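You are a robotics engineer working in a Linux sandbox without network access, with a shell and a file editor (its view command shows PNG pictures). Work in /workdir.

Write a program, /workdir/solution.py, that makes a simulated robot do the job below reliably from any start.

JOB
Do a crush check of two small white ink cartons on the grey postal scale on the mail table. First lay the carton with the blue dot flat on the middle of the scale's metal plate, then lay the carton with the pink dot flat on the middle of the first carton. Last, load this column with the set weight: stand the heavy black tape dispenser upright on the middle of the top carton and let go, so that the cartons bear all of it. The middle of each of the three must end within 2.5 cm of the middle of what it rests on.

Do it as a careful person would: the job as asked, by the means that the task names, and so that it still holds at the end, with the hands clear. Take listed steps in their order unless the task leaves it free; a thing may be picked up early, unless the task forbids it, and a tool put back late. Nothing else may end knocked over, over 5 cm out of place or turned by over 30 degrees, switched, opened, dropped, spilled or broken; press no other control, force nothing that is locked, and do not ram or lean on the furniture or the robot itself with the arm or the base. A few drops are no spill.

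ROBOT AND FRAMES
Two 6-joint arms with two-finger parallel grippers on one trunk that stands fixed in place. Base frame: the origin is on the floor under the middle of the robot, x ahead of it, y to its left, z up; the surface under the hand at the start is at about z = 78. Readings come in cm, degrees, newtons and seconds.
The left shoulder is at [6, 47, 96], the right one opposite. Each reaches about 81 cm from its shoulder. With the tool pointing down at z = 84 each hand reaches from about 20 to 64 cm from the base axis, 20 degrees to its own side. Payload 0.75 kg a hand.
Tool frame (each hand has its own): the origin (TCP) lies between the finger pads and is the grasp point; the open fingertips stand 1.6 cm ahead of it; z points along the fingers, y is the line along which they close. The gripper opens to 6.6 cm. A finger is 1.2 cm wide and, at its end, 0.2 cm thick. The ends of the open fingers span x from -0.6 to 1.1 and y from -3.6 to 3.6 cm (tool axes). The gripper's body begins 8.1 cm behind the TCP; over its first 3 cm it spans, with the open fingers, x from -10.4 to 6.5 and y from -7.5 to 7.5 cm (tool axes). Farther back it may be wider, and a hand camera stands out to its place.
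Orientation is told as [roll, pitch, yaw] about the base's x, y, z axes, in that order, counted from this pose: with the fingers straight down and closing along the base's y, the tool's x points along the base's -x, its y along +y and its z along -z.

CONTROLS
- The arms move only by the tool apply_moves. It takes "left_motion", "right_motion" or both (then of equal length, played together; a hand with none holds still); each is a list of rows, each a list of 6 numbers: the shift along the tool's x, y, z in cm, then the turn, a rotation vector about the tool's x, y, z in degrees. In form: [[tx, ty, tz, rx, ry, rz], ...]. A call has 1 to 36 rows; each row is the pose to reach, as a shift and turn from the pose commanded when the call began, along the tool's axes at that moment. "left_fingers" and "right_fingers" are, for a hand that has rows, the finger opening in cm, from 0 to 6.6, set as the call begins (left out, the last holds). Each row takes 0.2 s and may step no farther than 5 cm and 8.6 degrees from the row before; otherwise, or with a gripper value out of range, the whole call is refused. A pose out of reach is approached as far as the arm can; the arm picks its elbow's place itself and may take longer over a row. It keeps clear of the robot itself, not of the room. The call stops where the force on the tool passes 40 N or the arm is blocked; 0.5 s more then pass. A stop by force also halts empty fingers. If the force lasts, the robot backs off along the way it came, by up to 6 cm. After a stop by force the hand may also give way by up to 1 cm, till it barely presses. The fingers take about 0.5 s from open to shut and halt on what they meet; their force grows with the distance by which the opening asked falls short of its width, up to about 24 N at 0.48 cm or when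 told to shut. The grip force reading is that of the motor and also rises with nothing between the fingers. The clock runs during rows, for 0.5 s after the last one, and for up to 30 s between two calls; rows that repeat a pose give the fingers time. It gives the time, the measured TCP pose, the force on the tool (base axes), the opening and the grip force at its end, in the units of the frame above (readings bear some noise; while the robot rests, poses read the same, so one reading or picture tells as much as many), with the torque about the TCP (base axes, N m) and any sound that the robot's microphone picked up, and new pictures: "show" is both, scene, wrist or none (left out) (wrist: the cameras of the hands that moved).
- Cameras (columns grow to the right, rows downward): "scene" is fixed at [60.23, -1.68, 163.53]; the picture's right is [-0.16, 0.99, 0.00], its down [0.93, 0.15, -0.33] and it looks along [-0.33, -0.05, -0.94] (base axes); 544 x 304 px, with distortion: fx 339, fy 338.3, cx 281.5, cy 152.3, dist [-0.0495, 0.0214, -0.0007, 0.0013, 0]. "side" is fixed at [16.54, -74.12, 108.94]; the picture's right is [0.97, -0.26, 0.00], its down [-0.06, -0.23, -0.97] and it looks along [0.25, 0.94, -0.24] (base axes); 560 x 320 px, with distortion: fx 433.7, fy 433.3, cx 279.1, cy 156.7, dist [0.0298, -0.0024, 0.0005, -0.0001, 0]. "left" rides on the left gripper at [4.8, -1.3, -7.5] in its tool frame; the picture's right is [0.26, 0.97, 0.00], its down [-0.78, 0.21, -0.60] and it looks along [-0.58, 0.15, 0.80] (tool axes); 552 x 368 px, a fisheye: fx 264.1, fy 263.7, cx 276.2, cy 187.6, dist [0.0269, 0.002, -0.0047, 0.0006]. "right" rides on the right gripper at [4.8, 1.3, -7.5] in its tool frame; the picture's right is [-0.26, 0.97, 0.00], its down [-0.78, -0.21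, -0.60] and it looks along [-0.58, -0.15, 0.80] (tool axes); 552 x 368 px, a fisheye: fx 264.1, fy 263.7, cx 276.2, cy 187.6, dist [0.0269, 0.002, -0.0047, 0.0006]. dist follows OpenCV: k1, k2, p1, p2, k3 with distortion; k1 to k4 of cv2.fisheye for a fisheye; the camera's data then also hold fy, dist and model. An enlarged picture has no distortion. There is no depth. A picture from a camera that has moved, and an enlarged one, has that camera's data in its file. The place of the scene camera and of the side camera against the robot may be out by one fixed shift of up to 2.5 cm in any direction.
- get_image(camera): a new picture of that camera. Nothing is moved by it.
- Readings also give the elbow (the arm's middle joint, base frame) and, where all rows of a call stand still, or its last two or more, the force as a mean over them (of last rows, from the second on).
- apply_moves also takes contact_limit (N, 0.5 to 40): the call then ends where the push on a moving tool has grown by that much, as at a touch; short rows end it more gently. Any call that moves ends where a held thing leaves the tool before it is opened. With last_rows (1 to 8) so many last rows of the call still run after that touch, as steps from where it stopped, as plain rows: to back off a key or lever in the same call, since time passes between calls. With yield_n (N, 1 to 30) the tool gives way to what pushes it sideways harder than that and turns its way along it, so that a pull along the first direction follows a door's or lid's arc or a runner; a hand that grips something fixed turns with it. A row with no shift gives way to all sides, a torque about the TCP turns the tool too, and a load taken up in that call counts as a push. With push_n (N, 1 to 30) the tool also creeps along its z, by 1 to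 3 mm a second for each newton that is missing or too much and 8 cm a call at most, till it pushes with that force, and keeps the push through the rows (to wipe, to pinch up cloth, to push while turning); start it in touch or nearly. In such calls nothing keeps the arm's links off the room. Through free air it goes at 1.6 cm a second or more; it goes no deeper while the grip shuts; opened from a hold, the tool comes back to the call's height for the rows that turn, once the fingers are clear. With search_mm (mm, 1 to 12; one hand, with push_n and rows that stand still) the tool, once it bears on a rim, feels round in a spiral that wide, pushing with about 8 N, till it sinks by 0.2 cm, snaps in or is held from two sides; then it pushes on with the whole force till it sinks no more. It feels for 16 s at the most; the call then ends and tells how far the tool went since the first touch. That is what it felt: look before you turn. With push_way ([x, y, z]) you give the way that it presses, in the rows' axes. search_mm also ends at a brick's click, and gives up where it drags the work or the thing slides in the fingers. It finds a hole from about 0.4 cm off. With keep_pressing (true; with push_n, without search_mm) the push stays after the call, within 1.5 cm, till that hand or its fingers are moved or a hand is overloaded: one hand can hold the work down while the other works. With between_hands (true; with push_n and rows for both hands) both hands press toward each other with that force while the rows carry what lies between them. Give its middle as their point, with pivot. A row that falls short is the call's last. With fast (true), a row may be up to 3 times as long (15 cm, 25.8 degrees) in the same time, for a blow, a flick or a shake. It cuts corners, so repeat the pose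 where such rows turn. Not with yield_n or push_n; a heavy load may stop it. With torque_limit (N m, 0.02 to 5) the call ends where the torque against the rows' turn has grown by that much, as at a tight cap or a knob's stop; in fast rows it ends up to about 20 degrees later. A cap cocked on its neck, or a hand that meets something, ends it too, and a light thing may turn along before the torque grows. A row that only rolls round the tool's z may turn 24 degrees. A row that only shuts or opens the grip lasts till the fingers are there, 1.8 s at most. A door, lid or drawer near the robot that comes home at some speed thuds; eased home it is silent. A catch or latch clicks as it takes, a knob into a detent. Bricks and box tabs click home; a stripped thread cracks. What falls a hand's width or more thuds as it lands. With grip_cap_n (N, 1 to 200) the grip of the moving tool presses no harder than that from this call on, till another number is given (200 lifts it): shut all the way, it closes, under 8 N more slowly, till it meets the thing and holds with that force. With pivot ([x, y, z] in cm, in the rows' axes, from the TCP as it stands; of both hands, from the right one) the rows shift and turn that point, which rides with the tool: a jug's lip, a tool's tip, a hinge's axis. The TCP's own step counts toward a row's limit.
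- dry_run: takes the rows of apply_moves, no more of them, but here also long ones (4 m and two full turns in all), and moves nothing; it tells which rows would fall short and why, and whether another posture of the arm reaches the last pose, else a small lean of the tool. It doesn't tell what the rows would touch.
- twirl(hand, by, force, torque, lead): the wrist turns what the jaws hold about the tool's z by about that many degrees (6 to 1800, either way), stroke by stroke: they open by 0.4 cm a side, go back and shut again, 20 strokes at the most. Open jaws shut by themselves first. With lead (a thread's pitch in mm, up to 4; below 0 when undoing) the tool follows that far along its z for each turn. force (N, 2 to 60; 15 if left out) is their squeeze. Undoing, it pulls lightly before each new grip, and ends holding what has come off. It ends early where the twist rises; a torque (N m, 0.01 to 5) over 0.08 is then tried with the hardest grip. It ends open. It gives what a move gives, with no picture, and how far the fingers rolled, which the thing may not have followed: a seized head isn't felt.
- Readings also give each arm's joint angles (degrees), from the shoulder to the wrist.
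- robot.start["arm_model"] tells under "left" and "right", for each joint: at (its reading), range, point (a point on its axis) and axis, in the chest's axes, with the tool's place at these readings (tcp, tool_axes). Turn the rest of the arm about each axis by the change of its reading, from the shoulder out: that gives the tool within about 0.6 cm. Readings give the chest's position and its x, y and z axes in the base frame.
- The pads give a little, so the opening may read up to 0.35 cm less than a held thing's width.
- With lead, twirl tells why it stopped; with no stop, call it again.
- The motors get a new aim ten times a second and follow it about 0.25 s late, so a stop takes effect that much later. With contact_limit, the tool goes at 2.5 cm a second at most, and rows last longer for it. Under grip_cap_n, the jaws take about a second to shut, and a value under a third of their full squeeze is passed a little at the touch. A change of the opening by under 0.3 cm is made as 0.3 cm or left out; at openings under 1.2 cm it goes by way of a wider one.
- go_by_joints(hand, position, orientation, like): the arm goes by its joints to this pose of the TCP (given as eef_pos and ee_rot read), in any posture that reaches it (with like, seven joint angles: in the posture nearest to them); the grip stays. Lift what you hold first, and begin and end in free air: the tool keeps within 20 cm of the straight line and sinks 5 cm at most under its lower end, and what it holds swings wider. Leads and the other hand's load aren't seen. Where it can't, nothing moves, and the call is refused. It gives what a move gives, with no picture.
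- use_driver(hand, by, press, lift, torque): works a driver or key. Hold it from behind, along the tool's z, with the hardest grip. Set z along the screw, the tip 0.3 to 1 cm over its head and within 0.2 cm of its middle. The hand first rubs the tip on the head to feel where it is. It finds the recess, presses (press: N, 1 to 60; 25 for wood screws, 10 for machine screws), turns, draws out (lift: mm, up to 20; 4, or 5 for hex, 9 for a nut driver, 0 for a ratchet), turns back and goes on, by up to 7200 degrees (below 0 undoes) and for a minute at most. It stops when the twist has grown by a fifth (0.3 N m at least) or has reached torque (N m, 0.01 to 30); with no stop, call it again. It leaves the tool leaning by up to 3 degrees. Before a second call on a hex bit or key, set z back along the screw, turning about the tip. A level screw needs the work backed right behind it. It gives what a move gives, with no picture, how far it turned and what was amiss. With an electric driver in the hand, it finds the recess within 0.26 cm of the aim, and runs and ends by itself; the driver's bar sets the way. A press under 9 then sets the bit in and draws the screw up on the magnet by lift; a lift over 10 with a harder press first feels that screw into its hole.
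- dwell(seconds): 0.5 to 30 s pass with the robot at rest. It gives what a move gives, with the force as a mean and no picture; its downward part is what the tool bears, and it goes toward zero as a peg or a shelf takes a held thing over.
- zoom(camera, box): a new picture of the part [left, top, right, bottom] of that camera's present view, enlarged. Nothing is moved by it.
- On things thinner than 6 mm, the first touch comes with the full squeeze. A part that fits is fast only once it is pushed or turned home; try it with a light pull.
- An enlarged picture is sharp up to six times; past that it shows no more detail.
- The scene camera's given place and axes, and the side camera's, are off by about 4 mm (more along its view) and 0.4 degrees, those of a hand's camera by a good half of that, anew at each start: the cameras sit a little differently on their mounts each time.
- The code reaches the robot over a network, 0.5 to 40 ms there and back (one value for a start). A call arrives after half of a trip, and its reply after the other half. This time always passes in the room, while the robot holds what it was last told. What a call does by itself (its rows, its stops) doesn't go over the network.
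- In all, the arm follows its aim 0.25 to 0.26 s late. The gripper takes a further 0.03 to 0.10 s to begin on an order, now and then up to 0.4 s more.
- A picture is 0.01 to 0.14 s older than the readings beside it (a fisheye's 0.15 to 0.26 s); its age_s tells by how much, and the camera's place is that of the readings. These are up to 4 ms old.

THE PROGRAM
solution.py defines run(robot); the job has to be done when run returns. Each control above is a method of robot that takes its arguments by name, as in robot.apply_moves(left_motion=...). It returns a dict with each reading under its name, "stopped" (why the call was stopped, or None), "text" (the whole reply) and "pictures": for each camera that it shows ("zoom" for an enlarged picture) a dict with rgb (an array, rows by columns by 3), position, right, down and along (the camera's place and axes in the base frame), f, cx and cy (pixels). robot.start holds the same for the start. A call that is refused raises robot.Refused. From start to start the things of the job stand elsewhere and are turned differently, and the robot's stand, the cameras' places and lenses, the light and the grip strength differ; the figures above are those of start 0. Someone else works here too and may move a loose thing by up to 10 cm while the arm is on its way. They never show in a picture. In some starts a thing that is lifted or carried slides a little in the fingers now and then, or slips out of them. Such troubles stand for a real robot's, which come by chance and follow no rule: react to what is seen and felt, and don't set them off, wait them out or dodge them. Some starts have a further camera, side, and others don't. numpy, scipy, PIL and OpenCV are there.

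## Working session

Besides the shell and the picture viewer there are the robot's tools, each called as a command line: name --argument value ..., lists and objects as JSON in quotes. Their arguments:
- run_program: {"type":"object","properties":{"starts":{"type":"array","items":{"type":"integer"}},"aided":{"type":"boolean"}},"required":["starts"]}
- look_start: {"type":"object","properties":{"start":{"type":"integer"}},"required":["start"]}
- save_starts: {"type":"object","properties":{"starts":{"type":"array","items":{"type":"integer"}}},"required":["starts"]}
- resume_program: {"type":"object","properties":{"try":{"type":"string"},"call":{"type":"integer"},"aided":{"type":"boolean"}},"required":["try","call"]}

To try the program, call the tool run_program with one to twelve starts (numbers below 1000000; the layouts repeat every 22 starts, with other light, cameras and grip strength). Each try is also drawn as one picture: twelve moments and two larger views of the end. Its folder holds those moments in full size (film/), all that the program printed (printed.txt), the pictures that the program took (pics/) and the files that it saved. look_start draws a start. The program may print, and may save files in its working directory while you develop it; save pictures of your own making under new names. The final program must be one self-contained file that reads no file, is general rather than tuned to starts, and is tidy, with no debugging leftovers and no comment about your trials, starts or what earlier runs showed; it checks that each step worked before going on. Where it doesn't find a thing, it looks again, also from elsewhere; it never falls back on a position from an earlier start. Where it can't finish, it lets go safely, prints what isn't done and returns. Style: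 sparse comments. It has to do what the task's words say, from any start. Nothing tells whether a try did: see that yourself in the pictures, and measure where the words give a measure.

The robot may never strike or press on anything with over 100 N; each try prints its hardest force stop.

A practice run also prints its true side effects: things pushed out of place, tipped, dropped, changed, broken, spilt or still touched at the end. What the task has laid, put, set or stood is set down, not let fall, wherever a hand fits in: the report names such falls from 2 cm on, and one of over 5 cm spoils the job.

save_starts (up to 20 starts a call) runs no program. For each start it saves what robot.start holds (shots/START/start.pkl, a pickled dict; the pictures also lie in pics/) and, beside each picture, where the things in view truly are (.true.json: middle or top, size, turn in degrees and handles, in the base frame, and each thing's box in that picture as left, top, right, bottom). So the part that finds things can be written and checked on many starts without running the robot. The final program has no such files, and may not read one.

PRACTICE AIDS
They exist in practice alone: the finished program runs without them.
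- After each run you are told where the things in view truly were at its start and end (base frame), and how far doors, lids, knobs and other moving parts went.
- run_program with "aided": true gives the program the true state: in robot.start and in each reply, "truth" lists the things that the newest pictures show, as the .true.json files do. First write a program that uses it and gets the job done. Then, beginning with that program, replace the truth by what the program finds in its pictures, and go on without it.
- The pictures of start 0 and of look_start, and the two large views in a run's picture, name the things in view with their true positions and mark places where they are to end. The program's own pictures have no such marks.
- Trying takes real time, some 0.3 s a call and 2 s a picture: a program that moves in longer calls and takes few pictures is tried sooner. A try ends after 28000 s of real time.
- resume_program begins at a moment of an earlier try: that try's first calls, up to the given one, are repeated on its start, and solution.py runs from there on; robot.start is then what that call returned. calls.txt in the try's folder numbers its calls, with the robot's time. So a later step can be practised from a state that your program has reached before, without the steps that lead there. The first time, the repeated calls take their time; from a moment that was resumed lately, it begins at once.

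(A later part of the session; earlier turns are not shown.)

run_program --starts '[156,167,168,175,178,189,190,197]' --aided true

```text
start 156: the program ran to its end; ended at 332 s after 186 calls; force stops 0; side effects: none; picture: runs/042_start156/film.png
truly, at the start (base frame, cm): cyan ink box middle [33.7, -7.9, 79.2], turned 90.0 degrees; postal scale pan top [51.0, 17.0, 82.4], turned -90.0 degrees; magenta ink box middle [56.2, 2.2, 79.2], turned 90.0 degrees; tape dispenser middle [39.2, -20.2, 81.6], turned -180.0 degrees; postal scale unit switch middle [38.8, 10.0, 81.5], turned to -7.0 degrees (shut -7.0, open 7.0); postal scale tare button middle [38.8, 22.2, 81.3], slid to -0.0 (shut 0.0, open 0.2); postal scale power button middle [38.8, 24.8, 81.3], slid to -0.0 (shut 0.0, open 0.2); disc duplicator copy button middle [64.7, -14.0, 95.5], slid to -0.0 (shut 0.0, open 0.2); disc duplicator check button middle [64.7, -17.3, 95.5], slid to -0.0 (shut 0.0, open 0.2); blunt pencil middle [52.0, -30.2, 78.4], turned -93.0 degrees; blunt pencil middle [55.0, -30.2, 78.4], turned -84.0 degrees; postal scale middle [48.0, 17.0, 79.5], turned -90.0 degrees; scale pan middle [51.0, 17.0, 82.1], slid to 0.05 (shut -0.1, open 0.7); disc duplicator power switch middle [69.0, -17.0, 98.5], turned to -7.0 degrees (shut -7.0, open 7.0); mail table far left drawer middle [48.3, -2.3, 65.6], slid to 0.0 (shut 0.0, open 35.2); duplicator master tray middle [70.7, -11.0, 87.3], slid to 0.0 (shut 0.0, open 14.5)
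truly, at the end (base frame, cm): cyan ink box middle [51.2, 16.7, 83.4], turned 57.0 degrees; postal scale pan top [51.0, 17.0, 82.2], turned -90.0 degrees; magenta ink box middle [51.1, 16.5, 85.8], turned 58.0 degrees; tape dispenser middle [51.0, 16.5, 90.6], turned 144.0 degrees; coaster with transfer middle [40.0, -56.0, 78.2], turned -85.0 degrees; postal scale power button middle [38.8, 24.8, 81.3], slid to -0.0 (shut 0.0, open 0.2); postal scale tare button middle [38.8, 22.2, 81.3], slid to -0.0 (shut 0.0, open 0.2); coaster with transfer middle [40.0, -67.0, 78.2], turned -80.0 degrees; coaster heat press power switch middle [55.5, -49.0, 80.1], turned to -7.0 degrees (shut -7.0, open 7.0); blunt pencil middle [52.0, -30.2, 78.4], turned -93.0 degrees; blunt pencil middle [55.0, -30.2, 78.4], turned -84.0 degrees; postal scale middle [48.0, 17.0, 79.5], turned -90.0 degrees; postal scale unit switch middle [38.8, 10.0, 81.5], turned to -7.0 degrees (shut -7.0, open 7.0); scale pan middle [51.0, 17.0, 81.9], slid to 0.23 (shut -0.1, open 0.7)
truly, parts that move: postal scale unit switch turns from -7 (shut) to 7 (open) degrees: -7 at the start, -7 to -7 on the way, -7 at the end; postal scale tare button slides from 0 (shut) to 2 (open) mm: -0 at the start, -0 to -0 on the way, -0 at the end; postal scale power button slides from 0 (shut) to 2 (open) mm: -0 at the start, -0 to -0 on the way, -0 at the end; disc duplicator copy button slides from 0 (shut) to 2 (open) mm: -0 at the start, -0 to -0 on the way, -0 at the end; disc duplicator check button slides from 0 (shut) to 2 (open) mm: -0 at the start, -0 to -0 on the way, -0 at the end; scale pan slides from -1 (shut) to 7 (open) mm: 0.5 at the start, 0.5 to 2.6 on the way, 2.3 at the end; disc duplicator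 power switch turns from -7 (shut) to 7 (open) degrees: -7 at the start, -7 to -7 on the way, -7 at the end; mail table far left drawer slides from 0 (shut) to 352 (open) mm: 0 at the start, 0 to 0 on the way, 0 at the end
relay: blue carton, right hand
stack: blue carton, left hand
pull: pink carton, right hand
relay: pink carton, right hand
stack: pink carton, left hand
relay: tape dispenser, right hand
stack: tape dispenser, left hand
done

start 167: the program ran to its end; ended at 242 s after 133 calls; force stops 0; side effects: none; picture: runs/042_start167/film.png
truly, at the start (base frame, cm): cyan ink box middle [37.9, 5.2, 79.2], turned 90.0 degrees; postal scale pan top [51.0, 22.0, 82.4], turned -90.0 degrees; magenta ink box middle [56.5, 6.0, 79.2], turned 90.0 degrees; tape dispenser middle [46.5, -6.7, 81.6], turned -180.0 degrees; postal scale unit switch middle [38.8, 15.0, 81.5], turned to -7.0 degrees (shut -7.0, open 7.0); postal scale tare button middle [38.8, 27.2, 81.3], slid to -0.0 (shut 0.0, open 0.2); postal scale power button middle [38.8, 29.8, 81.3], slid to -0.0 (shut 0.0, open 0.2); scale pan middle [51.0, 22.0, 82.1], slid to 0.05 (shut -0.1, open 0.7); postal scale middle [48.0, 22.0, 79.5], turned -90.0 degrees; disc duplicator copy button middle [64.7, -9.0, 95.5], slid to -0.0 (shut 0.0, open 0.2); disc duplicator check button middle [64.7, -12.3, 95.5], slid to -0.0 (shut 0.0, open 0.2); blunt pencil middle [52.0, -25.2, 78.4], turned -93.0 degrees; blunt pencil middle [55.0, -25.2, 78.4], turned -84.0 degrees; disc duplicator power switch middle [69.0, -12.0, 98.5], turned to -7.0 degrees (shut -7.0, open 7.0); label printer print button middle [71.6, 23.0, 86.8], slid to -0.0 (shut 0.0, open 0.2); label printer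 power switch middle [71.6, 30.8, 87.0], turned to -7.0 degrees (shut -7.0, open 7.0)
truly, at the end (base frame, cm): cyan ink box middle [51.5, 21.6, 83.4], turned 61.0 degrees; postal scale pan top [51.0, 22.0, 82.2], turned -90.0 degrees; magenta ink box middle [51.6, 21.6, 85.8], turned 60.0 degrees; tape dispenser middle [51.7, 21.7, 90.6], turned -29.0 degrees; postal scale power button middle [38.8, 29.8, 81.3], slid to -0.0 (shut 0.0, open 0.2); coaster with transfer middle [40.0, -51.0, 78.2], turned -85.0 degrees; postal scale tare button middle [38.8, 27.2, 81.3], slid to -0.0 (shut 0.0, open 0.2); coaster with transfer middle [40.0, -62.0, 78.2], turned -80.0 degrees; coaster heat press power switch middle [55.5, -44.0, 80.1], turned to -7.0 degrees (shut -7.0, open 7.0); postal scale unit switch middle [38.8, 15.0, 81.5], turned to -7.0 degrees (shut -7.0, open 7.0); postal scale middle [48.0, 22.0, 79.5], turned -90.0 degrees; scale pan middle [51.0, 22.0, 81.9], slid to 0.23 (shut -0.1, open 0.7); blunt pencil middle [52.0, -25.2, 78.4], turned -93.0 degrees; blunt pencil middle [55.0, -25.2, 78.4], turned -84.0 degrees
truly, parts that move: postal scale unit switch turns from -7 (shut) to 7 (open) degrees: -7 at the start, -7 to -7 on the way, -7 at the end; postal scale tare button slides from 0 (shut) to 2 (open) mm: -0 at the start, -0 to -0 on the way, -0 at the end; postal scale power button slides from 0 (shut) to 2 (open) mm: -0 at the start, -0 to -0 on the way, -0 at the end; scale pan slides from -1 (shut) to 7 (open) mm: 0.5 at the start, 0.5 to 2.9 on the way, 2.3 at the end; disc duplicator copy button slides from 0 (shut) to 2 (open) mm: -0 at the start, -0 to -0 on the way, -0 at the end; disc duplicator check button slides from 0 (shut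) to 2 (open) mm: -0 at the start, -0 to -0 on the way, -0 at the end; disc duplicator power switch turns from -7 (shut) to 7 (open) degrees: -7 at the start, -7 to -7 on the way, -7 at the end; label printer print button slides from 0 (shut) to 2 (open) mm: -0 at the start, -0 to -0 on the way, -0 at the end
stack: blue carton, left hand
pull: pink carton, left hand
stack: pink carton, left hand
relay: tape dispenser, right hand
stack: tape dispenser, left hand
done

start 168: the program ran to its end; ended at 366 s after 192 calls; force stops 0; side effects: none; picture: runs/042_start168/film.png
truly, at the start (base frame, cm): cyan ink box middle [42.3, -4.8, 79.2], turned 90.0 degrees; postal scale pan top [51.0, 17.0, 82.4], turned -90.0 degrees; magenta ink box middle [58.9, 1.4, 79.2], turned 90.0 degrees; tape dispenser middle [43.3, -13.5, 81.6], turned -180.0 degrees; postal scale tare button middle [38.8, 22.2, 81.3], slid to -0.0 (shut 0.0, open 0.2); postal scale unit switch middle [38.8, 10.0, 81.5], turned to -7.0 degrees (shut -7.0, open 7.0); postal scale power button middle [38.8, 24.8, 81.3], slid to -0.0 (shut 0.0, open 0.2); scale pan middle [51.0, 17.0, 82.1], slid to 0.05 (shut -0.1, open 0.7); postal scale middle [48.0, 17.0, 79.5], turned -90.0 degrees; disc duplicator copy button middle [64.7, -14.0, 95.5], slid to -0.0 (shut 0.0, open 0.2); disc duplicator check button middle [64.7, -17.3, 95.5], slid to -0.0 (shut 0.0, open 0.2); blunt pencil middle [52.0, -30.2, 78.4], turned -93.0 degrees; disc duplicator power switch middle [69.0, -17.0, 98.5], turned to -7.0 degrees (shut -7.0, open 7.0); blunt pencil middle [55.0, -30.2, 78.4], turned -84.0 degrees; duplicator master tray middle [70.7, -11.0, 87.3], slid to 0.0 (shut 0.0, open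 14.5)
truly, at the end (base frame, cm): cyan ink box middle [51.6, 17.6, 83.4], turned 57.0 degrees; postal scale pan top [51.0, 17.0, 82.2], turned -90.0 degrees; magenta ink box middle [51.8, 17.5, 85.8], turned 57.0 degrees; tape dispenser middle [52.2, 17.9, 90.6], turned 144.0 degrees; coaster with transfer middle [40.0, -56.0, 78.2], turned -85.0 degrees; postal scale power button middle [38.8, 24.8, 81.3], slid to -0.0 (shut 0.0, open 0.2); postal scale tare button middle [38.8, 22.2, 81.3], slid to -0.0 (shut 0.0, open 0.2); coaster with transfer middle [40.0, -67.0, 78.2], turned -80.0 degrees; coaster heat press power switch middle [55.5, -49.0, 80.1], turned to -7.0 degrees (shut -7.0, open 7.0); blunt pencil middle [52.0, -30.2, 78.4], turned -93.0 degrees; blunt pencil middle [55.0, -30.2, 78.4], turned -84.0 degrees; postal scale middle [48.0, 17.0, 79.5], turned -90.0 degrees; postal scale unit switch middle [38.8, 10.0, 81.5], turned to -7.0 degrees (shut -7.0, open 7.0); scale pan middle [51.0, 17.0, 81.9], slid to 0.23 (shut -0.1, open 0.7)
truly, parts that move: postal scale tare button slides from 0 (shut) to 2 (open) mm: -0 at the start, -0 to -0 on the way, -0 at the end; postal scale unit switch turns from -7 (shut) to 7 (open) degrees: -7 at the start, -7 to -7 on the way, -7 at the end; postal scale power button slides from 0 (shut) to 2 (open) mm: -0 at the start, -0 to -0 on the way, -0 at the end; scale pan slides from -1 (shut) to 7 (open) mm: 0.5 at the start, 0.5 to 2.3 on the way, 2.3 at the end; disc duplicator copy button slides from 0 (shut) to 2 (open) mm: -0 at the start, -0 to -0 on the way, -0 at the end; disc duplicator check button slides from 0 (shut) to 2 (open) mm: -0 at the start, -0 to -0 on the way, -0 at the end; disc duplicator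 power switch turns from -7 (shut) to 7 (open) degrees: -7 at the start, -7 to -7 on the way, -7 at the end; duplicator master tray slides from 0 (shut) to 145 (open) mm: 0 at the start, 0 to 0 on the way, 0 at the end
pull: blue carton, right hand
stack: blue carton, left hand
pull: pink carton, right hand
relay: pink carton, right hand
stack: pink carton, left hand
relay: tape dispenser, right hand
stack: tape dispenser, left hand
the tape dispenser has slid in the fingers
stack: tape dispenser, left hand
done

start 175: the program ran to its end; ended at 236 s after 137 calls; force stops 0; side effects: none; picture: runs/042_start175/film.png
truly, at the start (base frame, cm): cyan ink box middle [32.3, -2.7, 79.2], turned 90.0 degrees; postal scale pan top [51.0, 17.0, 82.4], turned -90.0 degrees; magenta ink box middle [55.2, 2.7, 79.2], turned 90.0 degrees; tape dispenser middle [43.9, -10.3, 81.6], turned -180.0 degrees; postal scale tare button middle [38.8, 22.2, 81.3], slid to -0.0 (shut 0.0, open 0.2); postal scale power button middle [38.8, 24.8, 81.3], slid to -0.0 (shut 0.0, open 0.2); scale pan middle [51.0, 17.0, 82.1], slid to 0.05 (shut -0.1, open 0.7); postal scale middle [48.0, 17.0, 79.5], turned -90.0 degrees; postal scale unit switch middle [38.8, 10.0, 81.5], turned to -7.0 degrees (shut -7.0, open 7.0); label printer power switch middle [71.6, 25.8, 87.0], turned to -7.0 degrees (shut -7.0, open 7.0); label printer print button middle [71.6, 18.0, 86.8], slid to -0.0 (shut 0.0, open 0.2); scale lead middle [70.4, 29.4, 82.7]; scale lead plug middle [75.0, 26.6, 87.8], turned -90.0 degrees; label printer middle [78.0, 21.0, 82.2], turned -90.0 degrees; disc duplicator copy button middle [64.7, -14.0, 95.5], slid to -0.0 (shut 0.0, open 0.2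); disc duplicator check button middle [64.7, -17.3, 95.5], slid to -0.0 (shut 0.0, open 0.2)
truly, at the end (base frame, cm): cyan ink box middle [51.7, 16.8, 83.4], turned 56.0 degrees; postal scale pan top [51.0, 17.0, 82.2], turned -90.0 degrees; magenta ink box middle [51.6, 17.0, 85.8], turned 54.0 degrees; tape dispenser middle [51.5, 17.3, 90.6], turned 144.0 degrees; coaster with transfer middle [40.0, -56.0, 78.2], turned -85.0 degrees; postal scale power button middle [38.8, 24.8, 81.3], slid to -0.0 (shut 0.0, open 0.2); postal scale tare button middle [38.8, 22.2, 81.3], slid to -0.0 (shut 0.0, open 0.2); coaster with transfer middle [40.0, -67.0, 78.2], turned -80.0 degrees; coaster heat press power switch middle [55.5, -49.0, 80.1], turned to -7.0 degrees (shut -7.0, open 7.0); blunt pencil middle [52.0, -30.2, 78.4], turned -93.0 degrees; blunt pencil middle [55.0, -30.2, 78.4], turned -84.0 degrees; postal scale middle [48.0, 17.0, 79.5], turned -90.0 degrees; postal scale unit switch middle [38.8, 10.0, 81.5], turned to -7.0 degrees (shut -7.0, open 7.0); scale pan middle [51.0, 17.0, 81.9], slid to 0.23 (shut -0.1, open 0.7)
truly, parts that move: postal scale tare button slides from 0 (shut) to 2 (open) mm: -0 at the start, -0 to -0 on the way, -0 at the end; postal scale power button slides from 0 (shut) to 2 (open) mm: -0 at the start, -0 to -0 on the way, -0 at the end; scale pan slides from -1 (shut) to 7 (open) mm: 0.5 at the start, 0.5 to 3.2 on the way, 2.3 at the end; postal scale unit switch turns from -7 (shut) to 7 (open) degrees: -7 at the start, -7 to -7 on the way, -7 at the end; label printer power switch turns from -7 (shut) to 7 (open) degrees: -7 at the start, -7 to -7 on the way, -7 at the end; label printer print button slides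 from 0 (shut) to 2 (open) mm: -0 at the start, -0 to -0 on the way, -0 at the end; disc duplicator copy button slides from 0 (shut) to 2 (open) mm: -0 at the start, -0 to -0 on the way, -0 at the end; disc duplicator check button slides from 0 (shut) to 2 (open) mm: -0 at the start, -0 to -0 on the way, -0 at the end
stack: blue carton, left hand
the blue carton has shifted
stack: blue carton, left hand
pull: pink carton, left hand
stack: pink carton, left hand
relay: tape dispenser, right hand
stack: tape dispenser, left hand
done

start 178: the program ran to its end; ended at 360 s after 201 calls; force stops 0; side effects: none; picture: runs/042_start178/film.png
truly, at the start (base frame, cm): cyan ink box middle [33.7, -7.9, 79.2], turned 90.0 degrees; postal scale pan top [51.0, 17.0, 82.4], turned -90.0 degrees; magenta ink box middle [56.2, 2.2, 79.2], turned 90.0 degrees; tape dispenser middle [39.2, -20.2, 81.6], turned -180.0 degrees; postal scale unit switch middle [38.8, 10.0, 81.5], turned to -7.0 degrees (shut -7.0, open 7.0); postal scale tare button middle [38.8, 22.2, 81.3], slid to -0.0 (shut 0.0, open 0.2); postal scale power button middle [38.8, 24.8, 81.3], slid to -0.0 (shut 0.0, open 0.2); scale pan middle [51.0, 17.0, 82.1], slid to 0.05 (shut -0.1, open 0.7); postal scale middle [48.0, 17.0, 79.5], turned -90.0 degrees; disc duplicator copy button middle [64.7, -14.0, 95.5], slid to -0.0 (shut 0.0, open 0.2); disc duplicator check button middle [64.7, -17.3, 95.5], slid to -0.0 (shut 0.0, open 0.2); blunt pencil middle [52.0, -30.2, 78.4], turned -93.0 degrees; disc duplicator power switch middle [69.0, -17.0, 98.5], turned to -7.0 degrees (shut -7.0, open 7.0); blunt pencil middle [55.0, -30.2, 78.4], turned -84.0 degrees; mail table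 far left drawer middle [48.3, -2.2, 65.6], slid to 0.0 (shut 0.0, open 35.2); label printer print button middle [71.6, 18.0, 86.8], slid to -0.0 (shut 0.0, open 0.2)
truly, at the end (base frame, cm): cyan ink box middle [51.1, 16.9, 83.4], turned 58.0 degrees; postal scale pan top [51.0, 17.0, 82.2], turned -90.0 degrees; magenta ink box middle [51.3, 17.0, 85.8], turned 58.0 degrees; tape dispenser middle [51.2, 16.9, 90.6], turned 144.0 degrees; coaster with transfer middle [40.0, -56.0, 78.2], turned -85.0 degrees; postal scale power button middle [38.8, 24.8, 81.3], slid to -0.0 (shut 0.0, open 0.2); postal scale tare button middle [38.8, 22.2, 81.3], slid to -0.0 (shut 0.0, open 0.2); coaster with transfer middle [40.0, -67.0, 78.2], turned -80.0 degrees; coaster heat press power switch middle [55.5, -49.0, 80.1], turned to -7.0 degrees (shut -7.0, open 7.0); blunt pencil middle [52.0, -30.2, 78.4], turned -93.0 degrees; blunt pencil middle [55.0, -30.2, 78.4], turned -84.0 degrees; postal scale middle [48.0, 17.0, 79.5], turned -90.0 degrees; postal scale unit switch middle [38.8, 10.0, 81.5], turned to -7.0 degrees (shut -7.0, open 7.0); scale pan middle [51.0, 17.0, 81.9], slid to 0.23 (shut -0.1, open 0.7)
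truly, parts that move: postal scale unit switch turns from -7 (shut) to 7 (open) degrees: -7 at the start, -7 to -7 on the way, -7 at the end; postal scale tare button slides from 0 (shut) to 2 (open) mm: -0 at the start, -0 to -0 on the way, -0 at the end; postal scale power button slides from 0 (shut) to 2 (open) mm: -0 at the start, -0 to -0 on the way, -0 at the end; scale pan slides from -1 (shut) to 7 (open) mm: 0.5 at the start, 0.5 to 2.3 on the way, 2.3 at the end; disc duplicator copy button slides from 0 (shut) to 2 (open) mm: -0 at the start, -0 to -0 on the way, -0 at the end; disc duplicator check button slides from 0 (shut) to 2 (open) mm: -0 at the start, -0 to -0 on the way, -0 at the end; disc duplicator power switch turns from -7 (shut) to 7 (open) degrees: -7 at the start, -7 to -7 on the way, -7 at the end; mail table far left drawer slides from 0 (shut) to 352 (open) mm: 0 at the start, 0 to 0 on the way, 0 at the end
relay: blue carton, right hand
stack: blue carton, left hand
the blue carton has shifted
the blue carton is not where it was
stack: blue carton, left hand
pull: pink carton, right hand
relay: pink carton, right hand
stack: pink carton, left hand
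relay: tape dispenser, right hand
stack: tape dispenser, left hand
done

start 189: the program ran to its end; ended at 239 s after 135 calls; force stops 0; side effects: none; picture: runs/042_start189/film.png
truly, at the start (base frame, cm): cyan ink box middle [37.9, 5.2, 79.2], turned 90.0 degrees; postal scale pan top [51.0, 22.0, 82.4], turned -90.0 degrees; magenta ink box middle [56.5, 6.0, 79.2], turned 90.0 degrees; tape dispenser middle [46.5, -6.7, 81.6], turned -180.0 degrees; postal scale tare button middle [38.8, 27.2, 81.3], slid to -0.0 (shut 0.0, open 0.2); postal scale power button middle [38.8, 29.8, 81.3], slid to -0.0 (shut 0.0, open 0.2); scale pan middle [51.0, 22.0, 82.1], slid to 0.05 (shut -0.1, open 0.7); postal scale middle [48.0, 22.0, 79.5], turned -90.0 degrees; postal scale unit switch middle [38.8, 15.0, 81.5], turned to -7.0 degrees (shut -7.0, open 7.0); disc duplicator check button middle [64.7, -12.3, 95.5], slid to -0.0 (shut 0.0, open 0.2); disc duplicator copy button middle [64.7, -9.0, 95.5], slid to -0.0 (shut 0.0, open 0.2); label printer power switch middle [71.6, 30.8, 87.0], turned to -7.0 degrees (shut -7.0, open 7.0); blunt pencil middle [52.0, -25.2, 78.4], turned -93.0 degrees; label printer print button middle [71.6, 23.0, 86.8], slid to -0.0 (shut 0.0, open 0.2); disc duplicator power switch middle [69.0, -12.0, 98.5], turned to -7.0 degrees (shut -7.0, open 7.0); scale lead middle [70.4, 34.5, 82.7]
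truly, at the end (base frame, cm): cyan ink box middle [51.2, 21.8, 83.4], turned 62.0 degrees; postal scale pan top [51.0, 22.0, 82.2], turned -90.0 degrees; magenta ink box middle [51.2, 21.9, 85.8], turned 62.0 degrees; tape dispenser middle [51.3, 22.1, 90.6], turned -29.0 degrees; postal scale power button middle [38.8, 29.8, 81.3], slid to -0.0 (shut 0.0, open 0.2); coaster with transfer middle [40.0, -51.0, 78.2], turned -85.0 degrees; postal scale tare button middle [38.8, 27.2, 81.3], slid to -0.0 (shut 0.0, open 0.2); coaster with transfer middle [40.0, -62.0, 78.2], turned -80.0 degrees; coaster heat press power switch middle [55.5, -44.0, 80.1], turned to -7.0 degrees (shut -7.0, open 7.0); postal scale unit switch middle [38.8, 15.0, 81.5], turned to -7.0 degrees (shut -7.0, open 7.0); postal scale middle [48.0, 22.0, 79.5], turned -90.0 degrees; scale pan middle [51.0, 22.0, 81.9], slid to 0.22 (shut -0.1, open 0.7); blunt pencil middle [52.0, -25.2, 78.4], turned -93.0 degrees; blunt pencil middle [55.0, -25.2, 78.4], turned -84.0 degrees
truly, parts that move: postal scale tare button slides from 0 (shut) to 2 (open) mm: -0 at the start, -0 to -0 on the way, -0 at the end; postal scale power button slides from 0 (shut) to 2 (open) mm: -0 at the start, -0 to -0 on the way, -0 at the end; scale pan slides from -1 (shut) to 7 (open) mm: 0.5 at the start, 0.5 to 4.4 on the way, 2.2 at the end; postal scale unit switch turns from -7 (shut) to 7 (open) degrees: -7 at the start, -7 to -7 on the way, -7 at the end; disc duplicator check button slides from 0 (shut) to 2 (open) mm: -0 at the start, -0 to -0 on the way, -0 at the end; disc duplicator copy button slides from 0 (shut) to 2 (open) mm: -0 at the start, -0 to -0 on the way, -0 at the end; label printer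 power switch turns from -7 (shut) to 7 (open) degrees: -7 at the start, -7 to -7 on the way, -7 at the end; label printer print button slides from 0 (shut) to 2 (open) mm: -0 at the start, -0 to -0 on the way, -0 at the end
stack: blue carton, left hand
pull: pink carton, left hand
stack: pink carton, left hand
relay: tape dispenser, right hand
stack: tape dispenser, left hand
done

start 190: the program ran to its end; ended at 425 s after 206 calls; force stops 0; side effects: none; picture: runs/042_start190/film.png
truly, at the start (base frame, cm): cyan ink box middle [42.3, -4.8, 79.2], turned 90.0 degrees; postal scale pan top [51.0, 17.0, 82.4], turned -90.0 degrees; magenta ink box middle [58.9, 1.4, 79.2], turned 90.0 degrees; tape dispenser middle [43.3, -13.5, 81.6], turned -180.0 degrees; postal scale tare button middle [38.8, 22.2, 81.3], slid to -0.0 (shut 0.0, open 0.2); postal scale power button middle [38.8, 24.8, 81.3], slid to -0.0 (shut 0.0, open 0.2); postal scale unit switch middle [38.8, 10.0, 81.5], turned to -7.0 degrees (shut -7.0, open 7.0); scale pan middle [51.0, 17.0, 82.1], slid to 0.05 (shut -0.1, open 0.7); postal scale middle [48.0, 17.0, 79.5], turned -90.0 degrees; disc duplicator copy button middle [64.7, -14.0, 95.5], slid to -0.0 (shut 0.0, open 0.2); disc duplicator check button middle [64.7, -17.3, 95.5], slid to -0.0 (shut 0.0, open 0.2); blunt pencil middle [52.0, -30.2, 78.4], turned -93.0 degrees; blunt pencil middle [55.0, -30.2, 78.4], turned -84.0 degrees; disc duplicator power switch middle [69.0, -17.0, 98.5], turned to -7.0 degrees (shut -7.0, open 7.0); duplicator master tray middle [70.7, -11.0, 87.3], slid to 0.0 (shut 0.0, open 14.5); mail table far left drawer middle [48.3, -2.3, 65.6], slid to 0.0 (shut 0.0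, open 35.2)
truly, at the end (base frame, cm): cyan ink box middle [51.3, 17.0, 83.4], turned 57.0 degrees; postal scale pan top [51.0, 17.0, 82.2], turned -90.0 degrees; magenta ink box middle [51.6, 17.4, 85.8], turned 57.0 degrees; tape dispenser middle [51.7, 17.6, 90.6], turned 146.0 degrees; coaster with transfer middle [40.0, -56.0, 78.2], turned -85.0 degrees; postal scale power button middle [38.8, 24.8, 81.3], slid to -0.0 (shut 0.0, open 0.2); postal scale tare button middle [38.8, 22.2, 81.3], slid to -0.0 (shut 0.0, open 0.2); coaster with transfer middle [40.0, -67.0, 78.2], turned -80.0 degrees; coaster heat press power switch middle [55.5, -49.0, 80.1], turned to -7.0 degrees (shut -7.0, open 7.0); blunt pencil middle [52.0, -30.2, 78.4], turned -93.0 degrees; blunt pencil middle [55.0, -30.2, 78.4], turned -84.0 degrees; postal scale unit switch middle [38.8, 10.0, 81.5], turned to -7.0 degrees (shut -7.0, open 7.0); postal scale middle [48.0, 17.0, 79.5], turned -90.0 degrees; scale pan middle [51.0, 17.0, 81.9], slid to 0.23 (shut -0.1, open 0.7)
truly, parts that move: postal scale tare button slides from 0 (shut) to 2 (open) mm: -0 at the start, -0 to -0 on the way, -0 at the end; postal scale power button slides from 0 (shut) to 2 (open) mm: -0 at the start, -0 to -0 on the way, -0 at the end; postal scale unit switch turns from -7 (shut) to 7 (open) degrees: -7 at the start, -7 to -7 on the way, -7 at the end; scale pan slides from -1 (shut) to 7 (open) mm: 0.5 at the start, 0.5 to 3.8 on the way, 2.3 at the end; disc duplicator copy button slides from 0 (shut) to 2 (open) mm: -0 at the start, -0 to -0 on the way, -0 at the end; disc duplicator check button slides from 0 (shut) to 2 (open) mm: -0 at the start, -0 to -0 on the way, -0 at the end;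 disc duplicator power switch turns from -7 (shut) to 7 (open) degrees: -7 at the start, -7 to -7 on the way, -7 at the end; duplicator master tray slides from 0 (shut) to 145 (open) mm: 0 at the start, 0 to 0 on the way, 0 at the end
pull: blue carton, right hand
the blue carton has shifted
relay: blue carton, right hand
stack: blue carton, left hand
no way to take the pink carton
pull: pink carton, right hand
relay: pink carton, right hand
stack: pink carton, left hand
relay: tape dispenser, right hand
stack: tape dispenser, left hand
done

start 197: the program ran to its end; ended at 285 s after 158 calls; force stops 0; side effects: none; picture: runs/042_start197/film.png
truly, at the start (base frame, cm): cyan ink box middle [32.3, -2.7, 79.2], turned 90.0 degrees; postal scale pan top [51.0, 17.0, 82.4], turned -90.0 degrees; magenta ink box middle [55.2, 2.7, 79.2], turned 90.0 degrees; tape dispenser middle [43.9, -10.3, 81.6], turned -180.0 degrees; postal scale unit switch middle [38.8, 10.0, 81.5], turned to -7.0 degrees (shut -7.0, open 7.0); postal scale tare button middle [38.8, 22.2, 81.3], slid to -0.0 (shut 0.0, open 0.2); postal scale power button middle [38.8, 24.8, 81.3], slid to -0.0 (shut 0.0, open 0.2); postal scale middle [48.0, 17.0, 79.5], turned -90.0 degrees; scale pan middle [51.0, 17.0, 82.1], slid to 0.05 (shut -0.1, open 0.7); disc duplicator copy button middle [64.7, -14.0, 95.5], slid to -0.0 (shut 0.0, open 0.2); disc duplicator check button middle [64.7, -17.3, 95.5], slid to -0.0 (shut 0.0, open 0.2); mail table far left drawer middle [48.3, -2.3, 65.6], slid to 0.0 (shut 0.0, open 35.2); label printer print button middle [71.6, 18.0, 86.8], slid to -0.0 (shut 0.0, open 0.2); blunt pencil middle [52.0, -30.2, 78.4], turned -93.0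 degrees; disc duplicator power switch middle [69.0, -17.0, 98.5], turned to -7.0 degrees (shut -7.0, open 7.0); label printer power switch middle [71.6, 25.8, 87.0], turned to -7.0 degrees (shut -7.0, open 7.0)
truly, at the end (base frame, cm): cyan ink box middle [51.6, 16.6, 83.4], turned 57.0 degrees; postal scale pan top [51.0, 17.0, 82.2], turned -90.0 degrees; magenta ink box middle [51.7, 17.0, 85.8], turned 55.0 degrees; tape dispenser middle [51.8, 17.3, 90.6], turned 143.0 degrees; coaster with transfer middle [40.0, -56.0, 78.2], turned -85.0 degrees; postal scale power button middle [38.8, 24.8, 81.3], slid to -0.0 (shut 0.0, open 0.2); postal scale tare button middle [38.8, 22.2, 81.3], slid to -0.0 (shut 0.0, open 0.2); coaster with transfer middle [40.0, -67.0, 78.2], turned -80.0 degrees; coaster heat press power switch middle [55.5, -49.0, 80.1], turned to -7.0 degrees (shut -7.0, open 7.0); blunt pencil middle [52.0, -30.2, 78.4], turned -93.0 degrees; blunt pencil middle [55.0, -30.2, 78.4], turned -84.0 degrees; postal scale middle [48.0, 17.0, 79.5], turned -90.0 degrees; postal scale unit switch middle [38.8, 10.0, 81.5], turned to -7.0 degrees (shut -7.0, open 7.0); scale pan middle [51.0, 17.0, 81.9], slid to 0.23 (shut -0.1, open 0.7)
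truly, parts that move: postal scale unit switch turns from -7 (shut) to 7 (open) degrees: -7 at the start, -7 to -7 on the way, -7 at the end; postal scale tare button slides from 0 (shut) to 2 (open) mm: -0 at the start, -0 to -0 on the way, -0 at the end; postal scale power button slides from 0 (shut) to 2 (open) mm: -0 at the start, -0 to -0 on the way, -0 at the end; scale pan slides from -1 (shut) to 7 (open) mm: 0.5 at the start, 0.5 to 2.5 on the way, 2.3 at the end; disc duplicator copy button slides from 0 (shut) to 2 (open) mm: -0 at the start, -0 to -0 on the way, -0 at the end; disc duplicator check button slides from 0 (shut) to 2 (open) mm: -0 at the start, -0 to -0 on the way, -0 at the end; mail table far left drawer slides from 0 (shut) to 352 (open) mm: 0 at the start, 0 to 0 on the way, 0 at the end; label printer print button slides from 0 (shut) to 2 (open) mm: -0 at the start, -0 to -0 on the way, -0 at the end
stack: blue carton, left hand
pull: pink carton, left hand
pull: pink carton, left hand
stack: pink carton, left hand
relay: tape dispenser, right hand
stack: tape dispenser, left hand
done
```

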